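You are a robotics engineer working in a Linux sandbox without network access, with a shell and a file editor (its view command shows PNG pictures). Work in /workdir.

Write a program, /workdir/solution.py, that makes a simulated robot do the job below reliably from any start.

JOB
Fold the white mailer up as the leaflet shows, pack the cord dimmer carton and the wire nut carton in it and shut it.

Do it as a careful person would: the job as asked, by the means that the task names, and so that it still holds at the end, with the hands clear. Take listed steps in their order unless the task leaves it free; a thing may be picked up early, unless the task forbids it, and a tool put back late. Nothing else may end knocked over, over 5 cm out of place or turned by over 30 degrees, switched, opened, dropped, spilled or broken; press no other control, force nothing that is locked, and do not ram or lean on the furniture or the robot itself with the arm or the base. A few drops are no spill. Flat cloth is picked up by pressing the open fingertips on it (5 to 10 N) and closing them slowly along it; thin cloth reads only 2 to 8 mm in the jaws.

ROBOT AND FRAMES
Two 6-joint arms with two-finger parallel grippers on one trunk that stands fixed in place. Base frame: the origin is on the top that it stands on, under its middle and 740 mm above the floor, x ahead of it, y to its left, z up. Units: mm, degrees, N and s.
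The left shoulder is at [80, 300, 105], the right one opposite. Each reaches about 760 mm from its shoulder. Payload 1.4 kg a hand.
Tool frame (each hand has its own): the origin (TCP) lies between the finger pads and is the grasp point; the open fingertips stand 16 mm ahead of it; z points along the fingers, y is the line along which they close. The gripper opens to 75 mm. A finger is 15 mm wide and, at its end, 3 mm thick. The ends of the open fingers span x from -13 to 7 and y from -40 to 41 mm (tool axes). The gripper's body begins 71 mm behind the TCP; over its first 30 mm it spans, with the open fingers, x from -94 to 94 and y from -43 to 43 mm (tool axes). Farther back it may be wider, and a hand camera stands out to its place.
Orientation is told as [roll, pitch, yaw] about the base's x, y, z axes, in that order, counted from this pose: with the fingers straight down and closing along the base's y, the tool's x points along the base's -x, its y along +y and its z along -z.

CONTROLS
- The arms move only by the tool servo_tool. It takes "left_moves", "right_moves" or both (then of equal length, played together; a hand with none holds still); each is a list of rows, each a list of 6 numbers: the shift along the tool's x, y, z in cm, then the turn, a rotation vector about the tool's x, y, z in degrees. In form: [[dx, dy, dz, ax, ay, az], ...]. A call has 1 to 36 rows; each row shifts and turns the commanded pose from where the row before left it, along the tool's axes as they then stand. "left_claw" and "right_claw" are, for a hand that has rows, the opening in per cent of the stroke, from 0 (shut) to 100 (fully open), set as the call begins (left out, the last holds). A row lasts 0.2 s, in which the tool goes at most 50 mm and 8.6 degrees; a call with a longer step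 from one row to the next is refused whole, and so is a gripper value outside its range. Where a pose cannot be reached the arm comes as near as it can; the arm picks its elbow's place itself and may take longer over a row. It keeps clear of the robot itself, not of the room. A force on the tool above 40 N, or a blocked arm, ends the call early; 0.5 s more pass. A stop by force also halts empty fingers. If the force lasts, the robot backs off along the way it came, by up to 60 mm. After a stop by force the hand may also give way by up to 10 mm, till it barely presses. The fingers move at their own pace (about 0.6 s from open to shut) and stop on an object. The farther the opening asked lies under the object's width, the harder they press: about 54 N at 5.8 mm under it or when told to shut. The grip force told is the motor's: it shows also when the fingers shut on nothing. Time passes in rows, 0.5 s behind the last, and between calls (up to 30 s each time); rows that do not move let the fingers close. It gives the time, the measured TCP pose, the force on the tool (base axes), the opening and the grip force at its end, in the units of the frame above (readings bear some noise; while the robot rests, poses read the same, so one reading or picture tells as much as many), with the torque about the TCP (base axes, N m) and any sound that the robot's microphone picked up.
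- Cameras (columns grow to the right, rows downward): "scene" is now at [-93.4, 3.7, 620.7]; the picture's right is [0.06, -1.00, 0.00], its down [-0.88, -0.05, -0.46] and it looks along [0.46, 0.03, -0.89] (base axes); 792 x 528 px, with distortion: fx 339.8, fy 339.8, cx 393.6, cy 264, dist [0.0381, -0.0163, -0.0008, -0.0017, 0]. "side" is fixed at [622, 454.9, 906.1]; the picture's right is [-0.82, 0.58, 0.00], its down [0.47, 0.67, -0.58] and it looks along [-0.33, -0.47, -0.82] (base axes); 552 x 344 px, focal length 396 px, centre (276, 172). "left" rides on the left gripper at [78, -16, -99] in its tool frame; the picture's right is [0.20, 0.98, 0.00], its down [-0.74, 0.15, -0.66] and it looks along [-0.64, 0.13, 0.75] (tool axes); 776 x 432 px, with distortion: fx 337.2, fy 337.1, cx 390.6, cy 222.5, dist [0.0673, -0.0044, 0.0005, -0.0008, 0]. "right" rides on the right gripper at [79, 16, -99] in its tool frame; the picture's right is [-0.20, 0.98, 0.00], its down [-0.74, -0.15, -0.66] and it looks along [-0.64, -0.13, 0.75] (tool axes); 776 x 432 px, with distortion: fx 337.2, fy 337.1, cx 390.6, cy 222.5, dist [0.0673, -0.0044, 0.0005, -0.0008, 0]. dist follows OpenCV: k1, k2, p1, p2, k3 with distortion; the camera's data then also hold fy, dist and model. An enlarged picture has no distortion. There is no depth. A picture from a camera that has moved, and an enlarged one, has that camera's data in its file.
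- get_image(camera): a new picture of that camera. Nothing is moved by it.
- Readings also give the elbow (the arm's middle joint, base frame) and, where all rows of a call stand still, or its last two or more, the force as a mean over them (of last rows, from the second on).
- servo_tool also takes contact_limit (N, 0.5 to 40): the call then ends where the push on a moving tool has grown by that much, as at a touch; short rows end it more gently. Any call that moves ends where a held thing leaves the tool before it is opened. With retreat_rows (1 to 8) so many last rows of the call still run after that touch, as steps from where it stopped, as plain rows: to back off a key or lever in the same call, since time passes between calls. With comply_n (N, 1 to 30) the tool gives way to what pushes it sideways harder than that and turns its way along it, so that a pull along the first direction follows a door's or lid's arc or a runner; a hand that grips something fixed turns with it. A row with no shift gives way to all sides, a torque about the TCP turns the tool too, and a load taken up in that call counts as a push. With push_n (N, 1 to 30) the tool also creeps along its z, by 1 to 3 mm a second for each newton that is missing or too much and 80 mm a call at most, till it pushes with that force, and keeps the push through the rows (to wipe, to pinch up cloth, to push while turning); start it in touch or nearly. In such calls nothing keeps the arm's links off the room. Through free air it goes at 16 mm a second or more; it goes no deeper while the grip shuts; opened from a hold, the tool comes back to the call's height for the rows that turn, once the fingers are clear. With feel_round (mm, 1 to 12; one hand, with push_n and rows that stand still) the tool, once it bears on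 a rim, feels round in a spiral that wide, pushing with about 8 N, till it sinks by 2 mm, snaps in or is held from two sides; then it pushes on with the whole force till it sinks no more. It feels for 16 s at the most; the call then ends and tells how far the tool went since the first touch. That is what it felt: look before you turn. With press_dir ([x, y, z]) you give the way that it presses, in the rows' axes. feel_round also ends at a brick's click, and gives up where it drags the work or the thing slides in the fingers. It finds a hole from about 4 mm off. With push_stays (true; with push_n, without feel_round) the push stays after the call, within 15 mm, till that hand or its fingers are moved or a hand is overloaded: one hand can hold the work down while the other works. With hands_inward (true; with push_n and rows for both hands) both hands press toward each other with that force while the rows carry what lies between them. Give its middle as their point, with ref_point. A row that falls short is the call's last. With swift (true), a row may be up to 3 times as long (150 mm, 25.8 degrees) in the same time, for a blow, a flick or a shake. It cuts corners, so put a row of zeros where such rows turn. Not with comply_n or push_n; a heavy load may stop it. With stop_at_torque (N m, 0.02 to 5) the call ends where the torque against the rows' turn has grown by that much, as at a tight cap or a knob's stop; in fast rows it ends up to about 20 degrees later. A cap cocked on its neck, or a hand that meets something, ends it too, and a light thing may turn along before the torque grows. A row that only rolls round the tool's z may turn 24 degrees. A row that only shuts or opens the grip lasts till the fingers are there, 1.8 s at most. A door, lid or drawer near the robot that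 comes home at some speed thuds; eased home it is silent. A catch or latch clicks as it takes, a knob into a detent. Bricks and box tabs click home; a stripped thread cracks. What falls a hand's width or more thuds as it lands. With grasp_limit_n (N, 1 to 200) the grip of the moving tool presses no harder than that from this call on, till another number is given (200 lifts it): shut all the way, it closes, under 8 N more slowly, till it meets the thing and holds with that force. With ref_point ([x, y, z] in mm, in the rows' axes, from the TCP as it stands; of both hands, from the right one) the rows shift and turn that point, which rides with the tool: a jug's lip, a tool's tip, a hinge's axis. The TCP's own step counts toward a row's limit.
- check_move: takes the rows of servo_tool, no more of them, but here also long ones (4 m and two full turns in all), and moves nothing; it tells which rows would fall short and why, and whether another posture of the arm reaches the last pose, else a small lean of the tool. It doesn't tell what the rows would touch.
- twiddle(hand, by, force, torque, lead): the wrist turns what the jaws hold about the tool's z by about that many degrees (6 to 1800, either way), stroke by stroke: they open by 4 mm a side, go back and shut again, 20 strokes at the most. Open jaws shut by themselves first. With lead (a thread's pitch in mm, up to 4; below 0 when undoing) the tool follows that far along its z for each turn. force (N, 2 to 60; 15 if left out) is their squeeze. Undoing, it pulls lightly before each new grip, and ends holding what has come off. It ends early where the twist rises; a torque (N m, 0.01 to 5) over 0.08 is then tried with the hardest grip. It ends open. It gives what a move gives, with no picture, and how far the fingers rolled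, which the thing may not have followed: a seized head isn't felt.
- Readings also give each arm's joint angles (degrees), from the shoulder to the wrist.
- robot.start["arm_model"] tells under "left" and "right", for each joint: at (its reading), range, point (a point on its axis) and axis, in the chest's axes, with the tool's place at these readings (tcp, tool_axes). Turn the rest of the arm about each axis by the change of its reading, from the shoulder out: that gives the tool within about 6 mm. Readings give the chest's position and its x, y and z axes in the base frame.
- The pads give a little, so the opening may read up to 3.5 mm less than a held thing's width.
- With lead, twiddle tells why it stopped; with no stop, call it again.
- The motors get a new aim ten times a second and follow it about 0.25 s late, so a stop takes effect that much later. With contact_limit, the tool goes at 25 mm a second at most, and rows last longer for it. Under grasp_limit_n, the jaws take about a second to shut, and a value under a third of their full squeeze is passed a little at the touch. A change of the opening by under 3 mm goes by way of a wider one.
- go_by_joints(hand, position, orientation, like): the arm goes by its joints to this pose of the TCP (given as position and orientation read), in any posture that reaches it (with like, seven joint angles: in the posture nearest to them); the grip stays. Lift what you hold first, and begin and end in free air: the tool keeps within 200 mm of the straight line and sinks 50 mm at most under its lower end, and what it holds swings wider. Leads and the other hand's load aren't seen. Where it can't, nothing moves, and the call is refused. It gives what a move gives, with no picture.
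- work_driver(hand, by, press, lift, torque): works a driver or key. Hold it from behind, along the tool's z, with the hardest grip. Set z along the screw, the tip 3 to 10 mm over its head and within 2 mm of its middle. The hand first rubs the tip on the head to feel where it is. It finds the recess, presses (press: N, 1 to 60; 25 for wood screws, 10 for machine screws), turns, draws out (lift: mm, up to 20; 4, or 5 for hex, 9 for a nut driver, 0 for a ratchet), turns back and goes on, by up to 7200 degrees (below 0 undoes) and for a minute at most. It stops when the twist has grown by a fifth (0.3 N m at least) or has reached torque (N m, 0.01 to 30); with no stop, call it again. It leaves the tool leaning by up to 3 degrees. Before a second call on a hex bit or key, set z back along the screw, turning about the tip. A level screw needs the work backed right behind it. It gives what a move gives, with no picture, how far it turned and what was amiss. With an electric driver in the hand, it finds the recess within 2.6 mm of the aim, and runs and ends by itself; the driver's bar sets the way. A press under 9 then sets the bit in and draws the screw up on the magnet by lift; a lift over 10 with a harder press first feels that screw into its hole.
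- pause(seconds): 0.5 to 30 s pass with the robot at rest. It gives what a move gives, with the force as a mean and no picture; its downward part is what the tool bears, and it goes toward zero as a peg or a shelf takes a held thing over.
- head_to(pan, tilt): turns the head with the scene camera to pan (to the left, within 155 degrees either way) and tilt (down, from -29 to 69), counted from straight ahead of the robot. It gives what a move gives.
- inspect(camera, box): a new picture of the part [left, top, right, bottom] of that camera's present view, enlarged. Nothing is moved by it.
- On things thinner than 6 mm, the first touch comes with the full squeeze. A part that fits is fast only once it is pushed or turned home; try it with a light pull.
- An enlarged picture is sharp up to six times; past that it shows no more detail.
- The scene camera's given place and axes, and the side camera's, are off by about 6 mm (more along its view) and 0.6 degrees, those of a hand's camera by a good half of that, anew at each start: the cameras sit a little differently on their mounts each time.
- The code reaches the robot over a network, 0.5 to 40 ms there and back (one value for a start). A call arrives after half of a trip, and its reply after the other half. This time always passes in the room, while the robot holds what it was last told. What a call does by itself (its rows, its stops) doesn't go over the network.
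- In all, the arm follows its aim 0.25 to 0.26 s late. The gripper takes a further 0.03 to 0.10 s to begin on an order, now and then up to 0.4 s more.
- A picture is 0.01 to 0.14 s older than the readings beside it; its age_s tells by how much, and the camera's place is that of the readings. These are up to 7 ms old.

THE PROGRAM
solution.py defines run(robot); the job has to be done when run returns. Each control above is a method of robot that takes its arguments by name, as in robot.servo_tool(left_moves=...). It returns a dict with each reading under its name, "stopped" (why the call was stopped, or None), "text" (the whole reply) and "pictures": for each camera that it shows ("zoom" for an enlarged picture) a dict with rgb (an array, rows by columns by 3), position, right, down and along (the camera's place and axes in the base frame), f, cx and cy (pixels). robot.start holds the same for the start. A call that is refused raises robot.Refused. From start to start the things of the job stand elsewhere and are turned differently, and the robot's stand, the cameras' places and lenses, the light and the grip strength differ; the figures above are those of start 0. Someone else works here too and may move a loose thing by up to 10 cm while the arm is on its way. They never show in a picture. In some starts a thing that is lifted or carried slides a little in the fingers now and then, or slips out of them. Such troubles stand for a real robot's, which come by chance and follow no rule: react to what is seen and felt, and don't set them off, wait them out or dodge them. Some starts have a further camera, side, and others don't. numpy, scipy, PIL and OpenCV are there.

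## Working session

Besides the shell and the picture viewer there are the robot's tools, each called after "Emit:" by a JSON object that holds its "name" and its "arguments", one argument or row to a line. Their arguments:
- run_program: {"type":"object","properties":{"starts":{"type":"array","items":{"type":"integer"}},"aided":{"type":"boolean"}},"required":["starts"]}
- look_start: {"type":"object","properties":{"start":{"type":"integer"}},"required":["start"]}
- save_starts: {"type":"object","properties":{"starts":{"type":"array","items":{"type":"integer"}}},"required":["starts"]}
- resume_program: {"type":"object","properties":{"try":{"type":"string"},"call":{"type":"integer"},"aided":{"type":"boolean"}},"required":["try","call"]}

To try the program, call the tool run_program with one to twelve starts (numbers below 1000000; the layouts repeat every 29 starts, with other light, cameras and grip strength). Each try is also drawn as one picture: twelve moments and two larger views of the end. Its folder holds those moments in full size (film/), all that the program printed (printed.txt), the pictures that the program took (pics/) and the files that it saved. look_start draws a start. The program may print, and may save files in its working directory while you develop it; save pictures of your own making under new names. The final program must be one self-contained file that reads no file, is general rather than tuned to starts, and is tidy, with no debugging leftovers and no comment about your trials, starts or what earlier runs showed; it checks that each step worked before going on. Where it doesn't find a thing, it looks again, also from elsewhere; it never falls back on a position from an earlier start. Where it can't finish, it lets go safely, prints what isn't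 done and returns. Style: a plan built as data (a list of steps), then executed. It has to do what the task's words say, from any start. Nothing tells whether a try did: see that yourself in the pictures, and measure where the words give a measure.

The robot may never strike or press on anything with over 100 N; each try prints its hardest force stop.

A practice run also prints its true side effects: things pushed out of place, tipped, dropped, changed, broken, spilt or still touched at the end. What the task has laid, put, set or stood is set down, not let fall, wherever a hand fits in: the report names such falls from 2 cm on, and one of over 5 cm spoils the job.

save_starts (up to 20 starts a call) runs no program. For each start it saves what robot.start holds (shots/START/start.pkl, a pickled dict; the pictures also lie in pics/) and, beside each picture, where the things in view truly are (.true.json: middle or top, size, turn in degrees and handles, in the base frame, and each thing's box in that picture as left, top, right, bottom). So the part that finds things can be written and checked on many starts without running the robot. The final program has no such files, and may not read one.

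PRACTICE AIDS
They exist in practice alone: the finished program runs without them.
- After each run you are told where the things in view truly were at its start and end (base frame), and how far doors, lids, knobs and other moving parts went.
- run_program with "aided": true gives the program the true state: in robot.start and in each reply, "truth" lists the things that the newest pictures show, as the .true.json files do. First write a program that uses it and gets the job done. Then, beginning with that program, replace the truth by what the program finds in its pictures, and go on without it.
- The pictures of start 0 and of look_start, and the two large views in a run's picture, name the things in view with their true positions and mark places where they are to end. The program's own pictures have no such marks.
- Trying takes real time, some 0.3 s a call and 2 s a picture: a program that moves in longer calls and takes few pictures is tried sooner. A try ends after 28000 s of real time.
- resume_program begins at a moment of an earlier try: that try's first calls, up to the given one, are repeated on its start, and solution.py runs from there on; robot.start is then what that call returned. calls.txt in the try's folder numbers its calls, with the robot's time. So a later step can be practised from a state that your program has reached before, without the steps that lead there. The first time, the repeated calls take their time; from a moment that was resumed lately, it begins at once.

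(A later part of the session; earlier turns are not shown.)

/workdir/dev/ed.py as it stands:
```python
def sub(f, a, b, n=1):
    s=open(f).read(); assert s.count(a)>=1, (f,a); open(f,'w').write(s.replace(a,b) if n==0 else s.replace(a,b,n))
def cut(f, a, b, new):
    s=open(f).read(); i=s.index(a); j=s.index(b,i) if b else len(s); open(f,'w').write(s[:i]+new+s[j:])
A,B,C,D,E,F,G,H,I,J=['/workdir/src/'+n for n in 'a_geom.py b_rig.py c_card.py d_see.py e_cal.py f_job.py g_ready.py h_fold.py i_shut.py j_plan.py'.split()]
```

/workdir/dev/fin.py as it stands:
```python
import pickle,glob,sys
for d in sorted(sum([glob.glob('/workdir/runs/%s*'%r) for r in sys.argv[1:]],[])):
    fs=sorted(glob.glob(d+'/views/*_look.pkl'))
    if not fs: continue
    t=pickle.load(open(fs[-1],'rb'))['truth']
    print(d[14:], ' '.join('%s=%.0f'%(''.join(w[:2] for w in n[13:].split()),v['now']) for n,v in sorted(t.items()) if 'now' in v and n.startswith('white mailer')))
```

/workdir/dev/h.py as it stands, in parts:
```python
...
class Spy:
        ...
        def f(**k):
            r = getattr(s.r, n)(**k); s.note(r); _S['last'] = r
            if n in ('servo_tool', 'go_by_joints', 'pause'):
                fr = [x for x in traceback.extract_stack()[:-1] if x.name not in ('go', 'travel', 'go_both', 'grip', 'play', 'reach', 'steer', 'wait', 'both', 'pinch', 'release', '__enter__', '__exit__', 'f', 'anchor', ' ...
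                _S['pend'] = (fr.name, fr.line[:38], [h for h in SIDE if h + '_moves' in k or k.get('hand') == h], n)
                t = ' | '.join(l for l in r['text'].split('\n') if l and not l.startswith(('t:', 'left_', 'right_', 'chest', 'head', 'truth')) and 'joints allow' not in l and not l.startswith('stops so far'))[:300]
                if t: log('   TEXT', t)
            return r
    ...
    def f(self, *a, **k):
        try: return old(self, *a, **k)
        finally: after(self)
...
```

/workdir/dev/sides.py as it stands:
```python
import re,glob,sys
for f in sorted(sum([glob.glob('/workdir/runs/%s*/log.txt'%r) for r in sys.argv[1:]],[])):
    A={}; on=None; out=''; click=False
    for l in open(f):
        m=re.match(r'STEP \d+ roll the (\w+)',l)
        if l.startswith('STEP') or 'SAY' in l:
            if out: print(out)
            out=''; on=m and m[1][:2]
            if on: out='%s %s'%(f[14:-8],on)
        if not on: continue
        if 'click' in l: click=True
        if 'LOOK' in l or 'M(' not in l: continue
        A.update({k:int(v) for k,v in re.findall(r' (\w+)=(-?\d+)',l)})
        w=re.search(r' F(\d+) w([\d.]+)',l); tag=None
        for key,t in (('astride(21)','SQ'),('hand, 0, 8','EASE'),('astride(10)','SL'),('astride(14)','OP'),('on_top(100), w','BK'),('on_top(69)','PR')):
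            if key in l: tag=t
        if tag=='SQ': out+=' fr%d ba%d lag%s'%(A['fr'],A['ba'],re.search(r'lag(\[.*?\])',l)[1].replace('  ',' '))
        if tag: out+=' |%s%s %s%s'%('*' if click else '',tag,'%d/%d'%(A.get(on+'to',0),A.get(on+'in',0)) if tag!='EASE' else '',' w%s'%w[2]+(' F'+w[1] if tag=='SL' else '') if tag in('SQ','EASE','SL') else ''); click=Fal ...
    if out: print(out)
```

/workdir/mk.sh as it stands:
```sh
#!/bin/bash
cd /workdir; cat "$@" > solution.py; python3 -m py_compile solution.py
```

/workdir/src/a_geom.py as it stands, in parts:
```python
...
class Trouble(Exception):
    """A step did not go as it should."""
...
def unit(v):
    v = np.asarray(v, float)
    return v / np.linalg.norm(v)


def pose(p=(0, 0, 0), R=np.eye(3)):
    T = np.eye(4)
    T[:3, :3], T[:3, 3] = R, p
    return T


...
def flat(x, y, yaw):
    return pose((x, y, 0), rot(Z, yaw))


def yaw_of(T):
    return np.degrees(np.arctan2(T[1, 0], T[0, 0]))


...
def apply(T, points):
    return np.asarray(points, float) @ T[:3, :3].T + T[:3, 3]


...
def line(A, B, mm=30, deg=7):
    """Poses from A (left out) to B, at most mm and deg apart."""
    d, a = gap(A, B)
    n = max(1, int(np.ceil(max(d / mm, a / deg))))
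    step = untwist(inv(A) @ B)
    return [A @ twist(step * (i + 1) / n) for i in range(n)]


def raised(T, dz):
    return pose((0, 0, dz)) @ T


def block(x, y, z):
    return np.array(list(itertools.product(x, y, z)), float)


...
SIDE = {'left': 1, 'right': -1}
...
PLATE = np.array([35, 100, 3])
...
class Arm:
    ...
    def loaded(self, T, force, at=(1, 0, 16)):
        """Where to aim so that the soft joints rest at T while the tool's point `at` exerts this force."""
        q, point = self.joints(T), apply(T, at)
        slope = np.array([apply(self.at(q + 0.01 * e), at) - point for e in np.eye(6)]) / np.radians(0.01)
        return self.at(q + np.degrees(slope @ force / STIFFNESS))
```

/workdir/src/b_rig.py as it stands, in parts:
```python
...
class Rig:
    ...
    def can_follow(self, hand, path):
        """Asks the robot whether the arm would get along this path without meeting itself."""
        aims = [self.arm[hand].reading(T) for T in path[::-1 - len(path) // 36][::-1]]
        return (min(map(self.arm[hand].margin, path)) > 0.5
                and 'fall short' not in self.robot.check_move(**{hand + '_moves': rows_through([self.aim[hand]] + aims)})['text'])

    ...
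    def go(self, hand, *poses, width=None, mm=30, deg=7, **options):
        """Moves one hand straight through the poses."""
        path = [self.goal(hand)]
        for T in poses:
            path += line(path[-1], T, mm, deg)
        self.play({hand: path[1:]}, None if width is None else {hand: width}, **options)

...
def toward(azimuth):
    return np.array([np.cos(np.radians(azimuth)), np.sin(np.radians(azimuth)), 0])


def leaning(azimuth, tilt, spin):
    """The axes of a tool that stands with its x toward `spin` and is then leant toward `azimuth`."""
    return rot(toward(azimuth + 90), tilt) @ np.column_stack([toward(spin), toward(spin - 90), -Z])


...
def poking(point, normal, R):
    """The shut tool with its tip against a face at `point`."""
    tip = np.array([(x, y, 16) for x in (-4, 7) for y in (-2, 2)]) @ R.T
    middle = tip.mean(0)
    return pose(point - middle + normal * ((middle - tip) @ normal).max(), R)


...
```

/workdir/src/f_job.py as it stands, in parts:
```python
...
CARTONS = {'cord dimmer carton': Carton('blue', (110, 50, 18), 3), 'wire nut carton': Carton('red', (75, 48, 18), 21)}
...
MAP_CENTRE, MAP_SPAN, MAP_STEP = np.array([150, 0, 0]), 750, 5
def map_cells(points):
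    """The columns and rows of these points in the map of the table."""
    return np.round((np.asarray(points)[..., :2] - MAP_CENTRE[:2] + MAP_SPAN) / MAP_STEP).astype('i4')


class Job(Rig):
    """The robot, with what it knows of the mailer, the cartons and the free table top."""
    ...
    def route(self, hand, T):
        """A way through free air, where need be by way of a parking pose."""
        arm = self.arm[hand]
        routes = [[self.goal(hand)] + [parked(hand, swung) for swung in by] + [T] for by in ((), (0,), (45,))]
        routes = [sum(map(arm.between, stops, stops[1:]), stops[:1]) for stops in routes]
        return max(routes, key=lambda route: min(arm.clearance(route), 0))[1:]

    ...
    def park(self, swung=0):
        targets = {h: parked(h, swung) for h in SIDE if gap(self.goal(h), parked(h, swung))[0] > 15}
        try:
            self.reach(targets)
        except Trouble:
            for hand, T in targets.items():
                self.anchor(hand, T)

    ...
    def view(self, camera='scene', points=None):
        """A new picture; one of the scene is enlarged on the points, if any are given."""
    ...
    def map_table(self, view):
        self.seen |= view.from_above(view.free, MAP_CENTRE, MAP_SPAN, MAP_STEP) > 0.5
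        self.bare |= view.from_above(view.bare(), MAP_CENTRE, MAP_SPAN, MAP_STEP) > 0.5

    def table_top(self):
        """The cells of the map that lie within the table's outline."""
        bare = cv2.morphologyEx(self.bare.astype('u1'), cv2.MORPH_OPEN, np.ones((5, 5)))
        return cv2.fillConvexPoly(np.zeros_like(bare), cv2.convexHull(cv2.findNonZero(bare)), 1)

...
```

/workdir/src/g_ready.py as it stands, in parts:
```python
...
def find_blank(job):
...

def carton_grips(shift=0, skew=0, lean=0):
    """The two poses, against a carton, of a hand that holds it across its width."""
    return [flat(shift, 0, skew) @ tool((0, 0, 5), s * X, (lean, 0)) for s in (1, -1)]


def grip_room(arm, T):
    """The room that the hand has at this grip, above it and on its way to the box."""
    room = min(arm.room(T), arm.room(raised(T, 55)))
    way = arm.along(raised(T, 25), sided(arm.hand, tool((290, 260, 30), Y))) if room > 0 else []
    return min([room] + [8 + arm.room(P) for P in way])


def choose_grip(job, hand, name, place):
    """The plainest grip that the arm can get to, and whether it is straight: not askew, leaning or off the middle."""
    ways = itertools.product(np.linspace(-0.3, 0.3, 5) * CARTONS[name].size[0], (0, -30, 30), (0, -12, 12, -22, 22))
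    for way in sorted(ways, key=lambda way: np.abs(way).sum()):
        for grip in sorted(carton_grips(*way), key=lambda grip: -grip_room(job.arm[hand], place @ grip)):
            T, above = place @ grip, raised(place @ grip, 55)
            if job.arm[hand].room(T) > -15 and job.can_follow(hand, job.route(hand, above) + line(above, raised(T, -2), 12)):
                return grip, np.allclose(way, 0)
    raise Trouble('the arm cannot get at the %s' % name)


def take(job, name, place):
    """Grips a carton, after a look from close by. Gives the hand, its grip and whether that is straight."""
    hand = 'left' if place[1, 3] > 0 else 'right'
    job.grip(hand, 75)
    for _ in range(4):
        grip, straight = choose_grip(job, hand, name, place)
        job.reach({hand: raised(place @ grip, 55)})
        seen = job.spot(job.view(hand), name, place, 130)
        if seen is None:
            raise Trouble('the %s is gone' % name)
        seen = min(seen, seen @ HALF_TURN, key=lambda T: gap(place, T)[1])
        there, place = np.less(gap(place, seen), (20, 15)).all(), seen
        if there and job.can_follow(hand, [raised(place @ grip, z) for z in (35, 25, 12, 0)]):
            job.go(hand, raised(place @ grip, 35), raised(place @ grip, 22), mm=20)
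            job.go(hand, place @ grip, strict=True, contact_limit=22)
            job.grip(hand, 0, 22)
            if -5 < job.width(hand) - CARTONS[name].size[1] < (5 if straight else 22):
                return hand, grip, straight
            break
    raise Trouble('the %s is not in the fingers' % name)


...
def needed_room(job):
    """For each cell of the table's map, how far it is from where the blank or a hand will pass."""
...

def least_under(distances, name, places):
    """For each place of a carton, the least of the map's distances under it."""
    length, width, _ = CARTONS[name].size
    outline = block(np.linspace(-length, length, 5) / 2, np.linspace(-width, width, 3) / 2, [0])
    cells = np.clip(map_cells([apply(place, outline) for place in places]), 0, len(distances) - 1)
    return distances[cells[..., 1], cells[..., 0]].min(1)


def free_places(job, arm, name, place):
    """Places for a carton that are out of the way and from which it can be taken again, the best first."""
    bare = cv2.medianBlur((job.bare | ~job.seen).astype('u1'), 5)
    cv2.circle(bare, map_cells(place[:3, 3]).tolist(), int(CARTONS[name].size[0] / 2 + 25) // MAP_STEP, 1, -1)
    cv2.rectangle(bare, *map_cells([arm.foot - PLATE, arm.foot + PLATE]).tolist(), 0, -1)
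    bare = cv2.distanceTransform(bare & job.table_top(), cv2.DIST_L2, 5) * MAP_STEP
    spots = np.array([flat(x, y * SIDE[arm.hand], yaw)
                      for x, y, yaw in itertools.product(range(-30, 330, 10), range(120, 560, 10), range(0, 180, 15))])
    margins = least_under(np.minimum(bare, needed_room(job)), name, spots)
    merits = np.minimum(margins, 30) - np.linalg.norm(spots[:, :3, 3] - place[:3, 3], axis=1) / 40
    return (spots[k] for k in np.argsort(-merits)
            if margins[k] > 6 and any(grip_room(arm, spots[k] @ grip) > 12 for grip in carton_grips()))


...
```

```bash
cd /workdir; for s in 108 118; do grep -E "SPOT|MOVED|SAY" runs/080_start$s/log.txt | tail -14 | head -6 | cut -c1-150; done; python3 dev/sides.py 080 | cut -c1-110 | awk '{print $1,$2,$3,$4,$(NF-13),$(NF-12), $(NF-11), $(NF-10),$(NF-9),$(NF-8)}' | column -c 200; for s in 120 124; do echo == $s; grep -B3 -A2 -E "passed its limit|contact" runs/080_start$s/log.txt | cut -c1-190 | head -14; done; echo == 121; awk '/STEP 5 /{p=1} /STEP 6 /{p=0} p' runs/080_start121/log.txt | grep -E "LOOK|steer|SAY|MOVED" | cut -c1-200; python3 dev/fin.py 080
```

```text
  SPOT left cord (array([116., 524.,   0.]), -143) (array([114., 519.,   9.]), -145.0)
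  SPOT scene wire (array([ 164., -162.,    0.]), 116) (array([ 152., -165.,    9.]), 114.0)
   MOVED wire nut carton [161.0, -159.0, 9.0] [121.0, -204.0, 9.0] 113.0 0
  SPOT right wire (array([ 123., -206.,    0.]), 114) (array([ 112., -210.,    9.]), 113.0)
   MOVED wire nut carton [121.0, -204.0, 9.0] [111.0, -214.0, 9.0] 113.0 0
  SAY make room by the wire nut carton: the arm cannot get at the wire nut carton; trying again
  SPOT left wire None (array([ 118., -360.,    9.]), 90.0)
  SPOT left wire None (array([ 118., -360.,    9.]), 90.0)
  SPOT left wire None (array([ 118., -360.,    9.]), 90.0)
  SPOT left wire None (array([ 118., -360.,    9.]), 90.0)
  SPOT right wire (array([ 117., -359.,    0.]), 90) (array([ 118., -360.,    9.]), 90.0)
  SAY pack the wire nut carton: the arm cannot get at the wire nut carton; trying again
== 120
 372.9 job.go(other, backed(hold, 10), hold,  r [  2 180   6] lag[2 0 3] F3 w65.6 M(289 2 2 -180 t0) 
 373.6 job.go(other, job.arm[other].loaded(ho r [  4 182   3] lag[ -8 -10   8] F21 w65.6 M(289 2 2 -180 t0) 
 374.7 job.go(hand, at(first), at(max(first,  l [  48 -118   35] lag[ 1  0 -1] F3 w48.6 M(289 2 2 -180 t0) lefrea=-22
   TEXT stopped in row 3 (right hand): the force on the tool passed its limit at 40 N (the readings are from after the stop); the commanded pose is now the measured one
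 376.7 job.play({hand: [at(max(first, 18))] * l [  45 -118   35] lag[ 2 -2 -1] F1 w1.9 r [  5 184   0] lag[-7 -8  5] F26 w65.6 M(287 2 2 -180 t0) fr=86 lefrea=19
 380.6 job.play({hand: [at(a) for a in np.lin l [ 38 -55  37] lag[1 1 0] F0 w1.9 M(287 2 4 -180 t0) lefrea=149
== 124
 430.1 job.go(other, backed(hold, 10), hold,  l [   0 -181    6] lag[ 0 -1  3] F13 w66.0 M(279 5 2 -179 t0) 
 430.9 job.go(other, job.arm[other].loaded(ho l [   2 -183    2] lag[-9  8  7] F23 w66.0 M(279 5 2 -179 t0) 
 432.0 job.go(hand, at(first), at(max(first,  r [ 48 118  34] lag[ 1  1 -2] F2 w48.3 M(279 5 2 -179 t0) rifrea=-22
   TEXT stopped in row 3 (left hand): the force on the tool passed its limit at 40 N (the readings are from after the stop); the commanded pose is now the measured one
 433.9 job.play({hand: [at(max(first, 18))] * l [   4 -184    1] lag[-8  7  6] F33 w66.0 r [ 45 119  35] lag[ 1  3 -1] F2 w2.0 M(276 5 2 -180 t0) rifrea=19 fr=86
 437.9 job.play({hand: [at(a) for a in np.lin r [38 53 36] lag[ 1 -3 -1] F1 w2.0 M(276 5 4 -180 t0) rifrea=149
== 121
  LOOK cpu1.1 box(184.0 25.8 -22.3) err(-0.0 -0.0 0.0) 
  84.0 job.steer({h: [raised(K @ T, -sink[h]) l [ -2 119   2] lag[0 0 4] F15 w30.2 r [  20 -118    3] lag[-15  -4   5] F8 w30.2 M(187 26 2 -19 t0) 
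  85.3 job.steer({h: [raised(K @ T, -sink[h]) l [ -3 116   2] lag[-1  1  4] F16 w30.2 r [  78 -110    3] lag[-16  -8   4] F6 w30.2 M(201 20 2 -11 t0) 
  86.7 job.steer({h: [raised(K @ T, -sink[h]) l [ -7 109   2] lag[-5  2  4] F13 w30.2 r [127 -93   3] lag[-12  -9   4] F4 w30.2 M(213 14 2 -4 t0) 
  88.0 job.steer({h: [raised(K @ T, -sink[h]) l [-6 99  3] lag[-12   5   5] F13 w30.2 r [166 -75   2] lag[-10  -9   4] F4 w30.2 M(224 6 2 3 t0) 
  89.1 job.steer({h: [raised(K @ T, -sink[h]) l [-2 87  4] lag[-20   8   5] F13 w29.9 r [193 -59   2] lag[-9 -9  3] F6 w30.2 M(236 -2 2 9 t0) 
  89.8 job.steer({h: [raised(K @ T, -sink[h]) l [-2 87  4] lag[-27  10   6] F14 w29.5 r [193 -59   2] lag[-8 -8  4] F4 w30.2 M(236 -2 2 9 t0) 
  90.5 job.steer({h: [raised(K @ T, -sink[h]) l [-1 87  5] lag[-33  13   6] F13 w29.5 r [193 -59   2] lag[-7 -8  4] F4 w30.2 M(236 -3 2 9 t0) 
  91.3 job.steer({h: [raised(K @ T, -sink[h]) l [-1 87  5] lag[-34  13   6] F14 w29.5 r [193 -59   2] lag[-6 -7  4] F4 w30.2 M(236 -3 2 9 t0) 
  LOOK cpu3.5 box(237.8 -5.1 8.9) err(0.0 0.0 0.0) 
 106.8 job.steer({h: [raised(K @ T, -sink[h]) l [ -2 118   2] lag[-1  2  5] F15 w30.2 r [ -71 -118    3] lag[-18   1   5] F7 w29.9 M(241 -3 2 12 t0) 
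 108.2 job.steer({h: [raised(K @ T, -sink[h]) l [ -5 112   2] lag[-6  2  5] F11 w30.2 r [  -7 -135    2] lag[-16  -3   4] F7 w30.2 M(261 -3 2 23 t0) 
 109.0 job.steer({h: [raised(K @ T, -sink[h]) l [ -4 111   3] lag[-9  4  5] F12 w30.2 r [   2 -136    3] lag[-16  -5   4] F6 w30.2 M(265 -3 2 25 t0) 
 109.7 job.steer({h: [raised(K @ T, -sink[h]) l [ -3 111   3] lag[-12   6   5] F11 w30.2 r [   2 -134    3] lag[-17  -7   4] F5 w29.9 M(265 -3 2 25 t0) 
 110.4 job.steer({h: [raised(K @ T, -sink[h]) l [ -3 110   3] lag[-15   8   5] F11 w30.2 r [   2 -134    3] lag[-16  -8   5] F5 w30.2 M(265 -2 2 25 t0) 
 111.1 job.steer({h: [raised(K @ T, -sink[h]) l [ -2 110   3] lag[-17  10   6] F10 w30.2 r [   2 -134    3] lag[-16  -8   4] F8 w30.2 M(265 -2 2 25 t0) 
  LOOK cpu1.2 box(266.8 -5.0 24.7) err(0.0 -0.0 0.0) 
 124.0 job.steer({h: [raised(K @ T, -sink[h]) l [  1 118   2] lag[-2  1  4] F11 w30.6 r [ -78 -115    3] lag[-17   2   4] F4 w29.9 M(268 -2 2 26 t0) 
 124.7 job.steer({h: [raised(K @ T, -sink[h]) l [  1 117   2] lag[-5  2  5] F12 w30.6 r [ -65 -118    3] lag[-21   0   4] F6 w30.2 M(270 -2 2 27 t0) 
 125.5 job.steer({h: [raised(K @ T, -sink[h]) l [  2 117   2] lag[-6  2  5] F10 w30.2 r [ -59 -118    3] lag[-20  -2   4] F5 w30.2 M(271 -2 2 28 t0) 
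 126.2 job.steer({h: [raised(K @ T, -sink[h]) l [  2 117   3] lag[-7  3  5] F10 w30.2 r [ -59 -117    3] lag[-18  -3   4] F4 w30.2 M(271 -2 2 28 t0) 
  SAY draw the blank between the hands: the blank does not follow the fingers; trying again
  LOOK cpu1.0 box(272.4 -4.1 27.5) err(0.0 0.0 0.0) 
  LOOK cpu0.9 box(272.4 -4.1 27.5) err(0.0 0.0 0.0) 
080_start108 bawa=-0 frwa=0 lebaea=0 lefrea=-0 leinwa=-0 leliwi=0 leouwa=-0 lewato=-0 li=-0 ribaea=0 rifrea=-0 riinwa=-0 riliwi=0 riouwa=-0 riwato=-0 tufl=-0
080_start109 bawa=91 frwa=87 lebaea=90 lefrea=89 leinwa=87 leliwi=91 leouwa=90 lewato=92 li=91 ribaea=90 rifrea=89 riinwa=85 riliwi=90 riouwa=90 riwato=94 tufl=88
080_start114 bawa=91 frwa=87 lebaea=90 lefrea=89 leinwa=90 leliwi=91 leouwa=90 lewato=90 li=91 ribaea=90 rifrea=89 riinwa=85 riliwi=91 riouwa=90 riwato=95 tufl=88
080_start117 bawa=91 frwa=87 lebaea=90 lefrea=89 leinwa=89 leliwi=90 leouwa=90 lewato=90 li=91 ribaea=90 rifrea=89 riinwa=85 riliwi=90 riouwa=90 riwato=94 tufl=88
080_start118 bawa=84 frwa=87 lebaea=89 lefrea=89 leinwa=89 leliwi=0 leouwa=90 lewato=91 li=-1 ribaea=89 rifrea=89 riinwa=87 riliwi=-1 riouwa=90 riwato=93 tufl=0
080_start120 bawa=91 frwa=87 lebaea=90 lefrea=89 leinwa=88 leliwi=91 leouwa=90 lewato=91 li=91 ribaea=90 rifrea=89 riinwa=84 riliwi=90 riouwa=90 riwato=95 tufl=88
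080_start121 bawa=91 frwa=86 lebaea=90 lefrea=89 leinwa=87 leliwi=91 leouwa=90 lewato=92 li=89 ribaea=90 rifrea=89 riinwa=85 riliwi=91 riouwa=90 riwato=95 tufl=90
080_start123 bawa=91 frwa=88 lebaea=90 lefrea=89 leinwa=88 leliwi=91 leouwa=90 lewato=92 li=91 ribaea=90 rifrea=89 riinwa=85 riliwi=92 riouwa=90 riwato=95 tufl=88
080_start124 bawa=91 frwa=87 lebaea=90 lefrea=89 leinwa=89 leliwi=90 leouwa=90 lewato=91 li=91 ribaea=90 rifrea=89 riinwa=87 riliwi=90 riouwa=90 riwato=93 tufl=88
080_start126 bawa=91 frwa=86 lebaea=90 lefrea=89 leinwa=88 leliwi=91 leouwa=90 lewato=91 li=91 ribaea=90 rifrea=89 riinwa=85 riliwi=91 riouwa=90 riwato=94 tufl=88
080_start130 bawa=91 frwa=88 lebaea=90 lefrea=89 leinwa=86 leliwi=90 leouwa=90 lewato=93 li=91 ribaea=90 rifrea=89 riinwa=85 riliwi=90 riouwa=90 riwato=95 tufl=88
080_start135 bawa=91 frwa=87 lebaea=90 lefrea=89 leinwa=89 leliwi=90 leouwa=90 lewato=91 li=91 ribaea=90 rifrea=89 riinwa=84 riliwi=90 riouwa=90 riwato=95 tufl=88bash: column: command not found
```

```bash
cd /workdir; cat > /tmp/e.py <<'E'
exec(open('/workdir/dev/ed.py').read())
s=open(G).read()
i=s.index('def least_under'); j=s.index('def free_places'); s=s[:i]+s[j:]; open(G,'w').write(s)
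sub(G,'def carton_grips(','''def least_under(distances, name, places):
    """For each place of a carton, the least of the map's distances under it."""
    length, width, _ = CARTONS[name].size
    outline = block(np.linspace(-length, length, 5) / 2, np.linspace(-width, width, 3) / 2, [0])
    cells = np.clip(map_cells([apply(place, outline) for place in places]), 0, len(distances) - 1)
    return distances[cells[..., 1], cells[..., 0]].min(1)


def bare_room(job, name, place):
    """For each cell of the table's map, how far it is from the table's edge and from things other than this carton."""
    bare = cv2.medianBlur((job.bare | ~job.seen).astype('u1'), 5)
    cv2.circle(bare, map_cells(place[:3, 3]).tolist(), int(CARTONS[name].size[0] / 2 + 25) // MAP_STEP, 1, -1)
    for arm in job.arm.values():
        cv2.rectangle(bare, *map_cells([arm.foot - PLATE, arm.foot + PLATE]).tolist(), 0, -1)
    return cv2.distanceTransform(bare & job.table_top(), cv2.DIST_L2, 5) * MAP_STEP


def carton_grips(''')
cut(G,"    bare = cv2.medianBlur((job.bare | ~job.seen).astype('u1'), 5)\n    cv2.circle(bare, map_cells(place[:3, 3]).tolist(), int(CARTONS[name].size[0] / 2 + 25) // MAP_STEP, 1, -1)\n    cv2.rectangle(","    spots = np.array(","")
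sub(G,"np.minimum(bare, needed_room(job))","np.minimum(bare_room(job, name, place), needed_room(job))")
sub(G,'''    raise Trouble('the arm cannot get at the %s' % name)

''','''    return None, False


def draw_out(job, hand, name, place):
    """Draws a carton that lies too near the robot for any grip into the open, under a fingertip. Gives its new place."""
    arm, (length, width, height) = job.arm[hand], CARTONS[name].size
    shifts = [mm * toward(azimuth) for mm in (60, 100) for azimuth in range(0, 360, 20)]
    goals = [pose(shift) @ place for shift in shifts]
    merits = [min(margin, 12) * 4 + min(25, max(grip_room(arm, goal @ grip) for grip in carton_grips()))
              for goal, margin in zip(goals, least_under(bare_room(job, name, place), name, goals))]
    points = apply(place, block((15 - length / 2, length / 2 - 15), (15 - width / 2, width / 2 - 15), [height]))
    for k in np.argsort(merits)[::-1][:4]:
        ahead = yaw_of(np.c_[shifts[k]])
        touches = [poking(point, Z, leaning(ahead, tilt, spin))
                   for point in points for tilt in (20, 35) for spin in range(0, 360, 30)]
        for T in sorted(touches, key=arm.room, reverse=True)[:10]:
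            path = line(T, pose(shifts[k]) @ T, 15)
            if job.can_follow(hand, job.route(hand, raised(T, 40)) + [raised(P, -4) for P in [T] + path]):
                job.reach({hand: raised(T, 40)}, {hand: 0})
                job.go(hand, raised(T, 8), T, mm=16)
                job.go(hand, *[arm.loaded(P, -10 * Z + unit(shifts[k]) * 3 * (P is not T)) for P in [T] + path])
                job.go(hand, path[-1], raised(path[-1], 40))
                return goals[k]
    raise Trouble('the arm cannot get at the %s' % name)

''')
sub(G,'''    job.grip(hand, 75)
    for _ in range(4):
        grip, straight = choose_grip(job, hand, name, place)
''','''    for _ in range(5):
        job.grip(hand, 75)
        grip, straight = choose_grip(job, hand, name, place)
        if grip is None:
            job.grip(hand, 0)
            place = draw_out(job, hand, name, place)
            continue
''')
sub(G,"job.reach({hand: raised(T, 40)}, {hand: 0})","job.reach({hand: raised(T, 40)})")
sub(G,'''    """The plainest grip that the arm can get to, and whether it is straight: not askew, leaning or off the middle."""''',
'''    """The plainest grip that the arm can get to, if any, and whether it is straight: not askew, leaning or off the middle."""''')
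E
python3 /tmp/e.py; cat > dev/k5.py <<'E'
import pickle, time
def run(robot):
    job = Job(robot); find_blank(job); job.park(45); job.map_table(job.view()); job.park(0); job.map_table(job.view())
    rng = np.random.default_rng(robot.start['pictures']['scene']['rgb'].sum()); n = 0; out = []
    class Found(Exception): pass
    def reach(t, *a, **k): raise Found(t)
    job.grip('left', 75); job.grip('right', 75); job.reach = reach; hard = []
    while n < 70:
        name = list(CARTONS)[n % 2]; hand = 'left' if n % 2 == 0 else 'right'; L, W, H = CARTONS[name].size
        place = flat(rng.uniform(-20, 200), SIDE[hand] * rng.uniform(30, 470), rng.uniform(0, 180))
        pts = apply(place, block(np.linspace(-L / 2, L / 2, 9), np.linspace(-W / 2, W / 2, 5), [0])); foot = job.arm[hand].foot
        if np.linalg.norm(np.maximum(abs(pts - foot) - PLATE, 0), axis=1).min() < 1 or np.linalg.norm(pts, axis=1).min() < 48: continue
        if max(grip_room(job.arm[hand], place @ g) for g in carton_grips()) > 12: continue
        n += 1; c = time.process_time(); g, s = choose_grip(job, hand, name, place)
        if g is None: hard.append((hand, name, place))
        out.append('%s %s %d %s cpu%.1f' % (name[:4], place[:2, 3].round(), yaw_of(place), 'S' if s else 'none' if g is None else 'play', time.process_time() - c))
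    job.grip('left', 0); job.grip('right', 0)
    for hand, name, place in hard:
        c = time.process_time()
        try: draw_out(job, hand, name, place)
        except Found as f: T = f.args[0][hand]; r = 'ok lean %s' % (-T[:3, 2]).round(2)
        except Trouble: r = 'FAIL'
        out.append('draw %s %s %d %s cpu%.1f' % (name[:4], place[:2, 3].round(), yaw_of(place), r, time.process_time() - c))
    open('out.txt', 'w').write('\n'.join(out))
E
./mk.sh src/[a-i]_*.py dev/k5.py
```

```text
(no output)
```

Emit:
{"name": "run_program", "arguments": {
  "starts": [1],
  "aided": true
}}

```text
start 1: the program ran to its end; ended at 68 s after 487 calls; force stops 0; side effects: none; picture: runs/081_start1/film.png
truly, at the start (base frame, mm): white mailer middle [296.0, 7.0, 2.0], turned 95.0 degrees; cord dimmer carton middle [250.0, 429.0, 9.0], turned 46.0 degrees; white mailer inside top [292.0, 7.0, 3.0], turned 95.0 degrees; wire nut carton middle [250.0, -322.0, 9.0], turned -56.0 degrees; white mailer left inner wall middle [314.0, -181.0, 2.0], turned to -0.0 degrees (shut 90.0, open 0.0); white mailer left wall top middle [311.0, -147.0, 2.0], turned to -0.0 degrees (shut 90.0, open 0.0); yellow t-shirt middle [50.0, 578.0, 35.0], its own corners (two of the hem, then the upper outer ends) [[77.0, 536.0, 1.0], [40.0, 576.0, 1.0], [77.0, 691.0, 1.0], [86.0, 608.0, 1.0]], the middle of its top edge [71.0, 610.0, 58.0], 16% lying open; white mailer left front ear middle [388.0, -92.0, 2.0], turned to -0.0 degrees (shut 90.0, open 0.0); white mailer left outer wall middle [308.0, -112.0, 2.0], turned to -0.0 degrees (shut 90.0, open 0.0); white mailer left back ear middle [225.0, -108.0, 2.0], turned to 0.0 degrees (shut 90.0, open 0.0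); white mailer right inner wall middle [278.0, 195.0, 2.0], turned to -0.0 degrees (shut 90.0, open 0.0); white mailer front wall middle [378.0, 15.0, 2.0], turned to 0.0 degrees (shut 90.0, open 0.0); white mailer left lid wing middle [142.0, -108.0, 2.0], turned to 0.0 degrees (shut 90.0, open 0.0); white mailer right wall top middle [281.0, 161.0, 2.0], turned to -0.0 degrees (shut 90.0, open 0.0); white mailer back wall middle [213.0, -1.0, 2.0], turned to -0.0 degrees (shut 90.0, open 0.0); white mailer right outer wall middle [285.0, 127.0, 2.0], turned to -0.0 degrees (shut 90.0, open 0.0)
truly, at the end (base frame, mm): white mailer middle [296.0, 7.0, 2.0], turned 95.0 degrees; cord dimmer carton middle [250.0, 429.0, 9.0], turned 46.0 degrees; white mailer inside top [292.0, 7.0, 3.0], turned 95.0 degrees; wire nut carton middle [250.0, -322.0, 9.0], turned -56.0 degrees; white mailer right inner wall middle [278.0, 195.0, 2.0], turned to -0.0 degrees (shut 90.0, open 0.0); white mailer left inner wall middle [314.0, -181.0, 2.0], turned to -0.0 degrees (shut 90.0, open 0.0); white mailer right wall top middle [281.0, 161.0, 2.0], turned to -0.0 degrees (shut 90.0, open 0.0); white mailer left wall top middle [311.0, -147.0, 2.0], turned to -0.0 degrees (shut 90.0, open 0.0); white mailer right outer wall middle [285.0, 127.0, 2.0], turned to -0.0 degrees (shut 90.0, open 0.0); white mailer left outer wall middle [308.0, -112.0, 2.0], turned to -0.0 degrees (shut 90.0, open 0.0); white mailer left back ear middle [225.0, -108.0, 2.0], turned to 0.0 degrees (shut 90.0, open 0.0); white mailer right back ear middle [205.0, 107.0, 2.0], turned to 0.0 degrees (shut 90.0, open 0.0); white mailer right front ear middle [367.0, 122.0, 2.0], turned to -0.0 degrees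 (shut 90.0, open 0.0); white mailer left lid wing middle [142.0, -108.0, 2.0], turned to 0.0 degrees (shut 90.0, open 0.0); white mailer left front ear middle [388.0, -92.0, 2.0], turned to -0.0 degrees (shut 90.0, open 0.0); white mailer right lid wing middle [123.0, 91.0, 2.0], turned to 0.0 degrees (shut 90.0, open 0.0)
truly, parts that move: white mailer left inner wall turns from 90 (shut) to 0 (open) degrees: -0 at the start, -0 to -0 on the way, -0 at the end; white mailer left wall top turns from 90 (shut) to 0 (open) degrees: -0 at the start, -0 to -0 on the way, -0 at the end; white mailer left front ear turns from 90 (shut) to 0 (open) degrees: -0 at the start, -0 to -0 on the way, -0 at the end; white mailer left outer wall turns from 90 (shut) to 0 (open) degrees: -0 at the start, -0 to -0 on the way, -0 at the end; white mailer left back ear turns from 90 (shut) to 0 (open) degrees: 0 at the start, 0 to 0 on the way, 0 at the end; white mailer right inner wall turns from 90 (shut) to 0 (open) degrees: -0 at the start, -0 to -0 on the way, -0 at the end; white mailer front wall turns from 90 (shut) to 0 (open) degrees: 0 at the start, 0 to 0 on the way, 0 at the end; white mailer left lid wing turns from 90 (shut) to 0 (open) degrees: 0 at the start, 0 to 0 on the way, 0 at the end
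```

```bash
cd /workdir; grep -c " S " runs/081_start1/out.txt;  grep -c " play " runs/081_start1/out.txt; grep -E "draw" runs/081_start1/out.txt; grep none runs/081_start1/out.txt | head -3
```

```text
20
44
draw cord [131. 333.] 88 ok lean [ 0.54 -0.2   0.82] cpu0.6
draw wire [ -16. -310.] 65 ok lean [-0.44 -0.37  0.82] cpu0.4
draw cord [-16. 234.] 78 ok lean [-0.17  0.3   0.94] cpu0.4
draw wire [ -16. -395.] 134 ok lean [-0.06 -0.34  0.94] cpu1.8
draw cord [141. 269.] 102 ok lean [0.32 0.12 0.94] cpu0.6
draw wire [ -15. -281.] 89 ok lean [-0.29 -0.5   0.82] cpu1.2
cord [131. 333.] 88 none cpu0.3
wire [ -16. -310.] 65 none cpu0.2
cord [-16. 234.] 78 none cpu1.0
```

```bash
cd /workdir; wc -l src/*.py; cat mk.sh; ls runs | tail -5; cat src/j_plan.py
```

```text
  239 src/a_geom.py
  167 src/b_rig.py
   52 src/c_card.py
  250 src/d_see.py
   82 src/e_cal.py
  167 src/f_job.py
  242 src/g_ready.py
  290 src/h_fold.py
  160 src/i_shut.py
   64 src/j_plan.py
 1713 total
#!/bin/bash
cd /workdir; cat "$@" > solution.py; python3 -m py_compile solution.py
080_start124
080_start126
080_start130
080_start135
081_start1


# ---------------------------------------------------------------- the plan

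# `creases` tells for each crease that the step changes its expected angle and the least one that will do.
Step = namedtuple('Step', 'what action arguments creases', defaults=((), {}))
PLAN = [
    Step('find the flat mailer', find_blank),
    Step('check the arms against the cameras', calibrate, (5,)),
    Step('survey the table', survey),
    *[Step('make room by the ' + name, clear_away, (name,)) for name in CARTONS],
    Step('draw the blank between the hands', draw_blank),
    Step('check the arms at the place of work', calibrate, (12,)),
    Step('break the crease of the front wall', break_front_edge, (), {'front': (5, 2)}),
    Step('raise the front wall and the back wall', raise_walls, (), {'front': (67, 50), 'back': (67, 55)}),
    Step('turn the box round', turn_box, (), {'front': (67, 50), 'back': (67, 55)}),
    Step('stand the front wall upright', stand_front_wall, (),
         {'front': (89, 83), 'left front ear': (-20, -45), 'right front ear': (-20, -45)}),
    *[Step('fold the %s %s ear in' % (hand, wall), action, (hand,), {'%s %s ear' % (hand, wall): (87, 81)})
      for hand in SIDE for wall, action in (('back', fold_back_ear), ('front', fold_front_ear))],
    *[Step('roll the %s side wall in' % hand, roll_side, (hand,),
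           {'back': (84, 78), hand + ' outer': (90, 82), hand + ' top': (91, 75), hand + ' inner': (88, 75)}) for hand in SIDE],
    *[Step('pack the ' + name, pack, (name,)) for name in CARTONS],
    Step('crease the wings of the lid', crease_wings, (), {'left wing': (60, 45), 'right wing': (60, 45)}),
    *[Step('fold the %s wing square' % hand, squeeze_wing, (hand,), {hand + ' wing': (92, 85)}) for hand in SIDE],
    Step('fold the flap', fold_flap, (), {'lid': (5, -5), 'flap': (40, 25)}),
    Step('shut the lid', shut_lid, (), {'back': (91, 80), 'lid': (91, 84), 'flap': (88, 60)})]
ATTEMPTS = 5


def perform(job, step):
    """Does one step and sees that it worked; after a trouble it lets go, looks again and begins it anew."""
    expected = {crease: angle for crease, (angle, _) in step.creases.items()}
    for attempt in range(1, ATTEMPTS + 1):
        try:
            if job.angles['front'] > 78 and job.angles['lid'] < 20 and not at_home(job) and step.action is not turn_box:
                turn_box(job)
                job.park()
                job.look()
            step.action(job, *step.arguments)
            if step.creases:
                job.park()
                job.look(expected)
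            for crease, (_, least) in step.creases.items():
                if job.angles[crease] < least:
                    raise Trouble('the %s stands at only %.0f degrees' % (crease, job.angles[crease]))
            return
        except (Trouble, job.robot.Refused) as trouble:
            job.withdraw()
            if attempt == ATTEMPTS:
                raise Stuck(trouble)
            print('%s: %s; trying again' % (step.what, trouble))
            job.look(expected)


def run(robot):
    job = Job(robot)
    for number, step in enumerate(PLAN):
        try:
            perform(job, step)
        except (Stuck, Trouble, robot.Refused) as trouble:
            print('Stopped: %s.\nNot done: %s.' % (trouble, '; '.join(s.what for s in PLAN[number:])))
            return
    print('The mailer is folded, packed and shut.')
```

```bash
cd /workdir; cat src/i_shut.py
```

```text
# ---------------------------------------------------------------- packing

def packed(job, name):
    """Whether the carton's colour is seen in the box."""
    colour, (length, width, height), under = CARTONS[name]
    view, inside = job.close_view(), apply(job.box, block(range(-46, 47), range(-76, 77), [under + height]))
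    return sample(view.tinted(colour), view.project(inside)[None]).sum() > 0.3 * length * width


def fetch(job, name):
    """Brings a carton beside the box in a straight grip. One that cannot be taken so is first set down there."""
    for _ in range(3):
        hand, grip, straight = take(job, name, job.find_carton(name))
        way = straight and carrying_way(job, hand, [job.on(hand, tool((-12, 250, 5), Y))], 25)
        if way:
            job.play({hand: way}, strict=True)
            return hand
        set_down(job, name, hand, grip, [job.on(hand, flat(-12, 235, yaw)) for yaw in (90, 60, 120, 30, 150, 0)])
    raise Trouble('the %s cannot be taken straight' % name)


def pack(job, name):
    """Lifts a carton over the side wall and sets it down inside."""
    if packed(job, name):
        return
    hand, height = fetch(job, name), CARTONS[name].level
    inside, over, beside, low = (job.on(hand, tool(point, Y)) for point in (
        (-2, 0, height + 5), (-12, 0, 87), (-12, 250, 87), (-12, 250, 30)))
    try:
        job.confirm()
        job.go(hand, beside, over, raised(inside, 45 - height), strict=True)
        job.go(hand, raised(inside, -1), mm=12, strict=True)
    except Trouble:
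        if job.width(hand) > 30:
            job.go(hand, *([over, beside] if gap(job.now(hand), low)[0] > 80 else []), low, raised(low, -26))
        raise
    job.grip(hand, job.width(hand) + 6)
    job.go(hand, raised(inside, 45 - height), over, beside)
    job.park()
    job.look()
    if not packed(job, name):
        raise Trouble('the %s is not seen in the box' % name)


# ---------------------------------------------------------------- the lid

@contextmanager
def wall_held(job, hand, approach, width):
    """Holds the box down by a side wall with the other hand, while this one begins at `approach`."""
    def at(y, z):
        return job.on(other, placed((0, y, z), leaning(90, 35, 180), (1.5, 1.5, 16)))

    other = OTHER[hand]
    job.reach({other: at(111, 95), hand: approach}, {other: 0, hand: width})
    job.confirm()
    job.steer({other: line(job.goal(other), at(84, 71))}, (1, 1, 0), rows=2, rounds=2)
    job.go(other, raised(job.goal(other), -7), job.arm[other].loaded(at(84, 66), -24 * Z))
    if gap(job.now(other), at(84, 66))[0] > 15:
        raise Trouble('the finger slipped off the side wall')
    yield
    job.go(other, at(84, 66), at(111, 95))


def crease_wings(job):
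    """Folds both wings as far as a pinch allows, each hand holding the lid for the other."""
    def wing(hand, angle):
        F = panel('left wing', {'back': job.angles['back'], 'left wing': angle})
        return job.on(hand, F @ pointing((-172.5, -105, 1.5), toward(237), toward(327)))

    first = {h: wing(h, job.angles[h + ' wing']) for h in SIDE}
    job.reach({h: backed(T, 45) for h, T in first.items()}, dict.fromkeys(SIDE, 36))
    job.confirm()
    job.go_both(first)
    job.play({h: [T] * 3 for h, T in first.items()}, dict.fromkeys(SIDE, 0))
    job.play({h: [wing(h, a) for a in np.linspace(job.angles[h + ' wing'], 45, 8)] for h in SIDE})
    for hand in SIDE:
        job.play({hand: [wing(hand, a) for a in np.linspace(52, 107, 9)]})
        job.wait(6)
        job.play({hand: [wing(hand, a) for a in np.linspace(100, 45, 9)]})
    job.go_both({h: wing(h, 52) for h in SIDE})
    job.play({h: [wing(h, 52)] * 2 for h in SIDE}, dict.fromkeys(SIDE, 30))
    job.go_both({h: backed(wing(h, 52), 50) for h in SIDE})


def squeeze_wing(job, hand):
    """Squeezes a wing flat against the lid for a moment, so that it springs back to square."""
    def astride(y):
        return job.on(hand, panel('back', job.angles) @ pointing((-172.5, -y, 1.5), toward(252), toward(342)))

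    with wall_held(job, hand, astride(135), 75):
        job.go(hand, astride(50), mm=10)
        job.grip(hand, 0)
        job.go(hand, astride(135), width=min(job.width(hand) + 17, 75), mm=10)


def fold_flap(job):
    """Bends the lid's crease once and folds the flap only so far that it stays springy and holds the lid."""
    def at(lid, flap):
        F = panel('flap', {'back': job.angles['back'], 'lid': lid, 'flap': flap})
        return job.on('left', F @ pointing((-245.6, -48, 1.5), toward(240), toward(330)))

    first = at(job.angles['lid'], job.angles['flap'])
    with wall_held(job, 'left', backed(first, 50), 44):
        job.go('left', first)
        pinch(job, 'left', 'flap')
        knots = (15, 3), (30, 8), (28, 28), (18, 50), (8, 70), (3, 85), (5, 60), (9, 42)
        job.go('left', *[at(*knot) for knot in knots], deg=6)
        release(job, 'left', 30, 50)


def open_lid(job):
    """Hooks a fingertip under the flap from the side and bends the lid back, so that it stands up again."""
    def at(lid, flap, under=0, out=0):
        F = panel('flap', {'back': job.angles['back'], 'lid': lid, 'flap': flap})
        return job.on('left', placed(apply(F, (-245.6, -72.7 - out, 3 + under)), leaning(90, 52, 240), (7, 0, -4)))

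    now = job.angles['lid'], job.angles['flap']
    with wall_held(job, 'left', at(*now, 14, 45), 0):
        job.go('left', at(*now, 14), *[at(*knot) for knot in np.linspace(now, (-45, now[1] - 20), 12)], mm=12)
        job.wait(8)
        job.go('left', *[at(*knot) for knot in np.linspace((-40, now[1] - 20), (20, now[1]), 6)], at(20, now[1], 0, 45))


# The lid's angle, the flap's angle and the tool's lean, with the back wall drawn against its stop.
CURL = ((6, 50, 27), (14, 66, 22), (23, 86, 20), (32, 101, 17), (41, 109, 17))
TUCK = ((48, 112, 17), (55, 110, 17), (62, 105, 17))
DRAWN = 91


def shut_lid(job):
    """Draws the lid down by its flap, tucks the flap in behind the front wall and presses the lid home."""
    def on_flap(lid, flap, tilt, back=DRAWN, along=38, off=0):
        F = panel('flap', {'back': back, 'lid': lid, 'flap': flap})
        return job.on('left', placed(apply(F, (-213.6 - along, -35, -off)), leaning(180, tilt, 90), (1, -25, 16)))

    def on_lid(lid, tilt, width=62):
        F = panel('lid', {'back': DRAWN, 'lid': lid})
        return job.on('left', placed(apply(F, (-168.5, -35, 0)), leaning(180, tilt, 90), (1, width / 2, 16)))

    if job.angles['lid'] > 25:
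        open_lid(job)
        job.park()
        job.look({'lid': 10, 'flap': 40})
    now = job.angles['lid'], job.angles['flap']
    behind, touch = on_flap(*now, 35, job.angles['back'], 42, 16), on_flap(*now, 32, job.angles['back'], 40)
    curl = [touch] + [on_flap(*knot) for knot in CURL]
    with wall_held(job, 'left', pose(-100 * job.box[:3, 1]) @ behind, 50):
        job.go('left', behind, touch)
        if job.steer({'left': [T for A, B in zip(curl, curl[1:]) for T in line(A, B, 6)]}, rows=3) > 4:
            raise Trouble('the lid catches')
        lead = pose(0.9 * (job.goal('left') - curl[-1])[:3, 3])
        job.go('left', *[lead @ on_flap(lid, flap + job.angles['front'] - 86, tilt) for lid, flap, tilt in TUCK], mm=8)
        job.go('left', on_lid(72, 12, 50), on_lid(79, 6, 50), mm=6)
        job.go('left', on_lid(90, -5), width=62, mm=6)
        job.go('left', job.arm['left'].loaded(on_lid(90, -5), -8 * Z, (1, 31, 16)))
        job.wait(10)
        job.go('left', on_lid(90, -5), raised(on_lid(90, -5), 25), mm=5)
        job.go('left', raised(on_lid(90, 10), 60))
```

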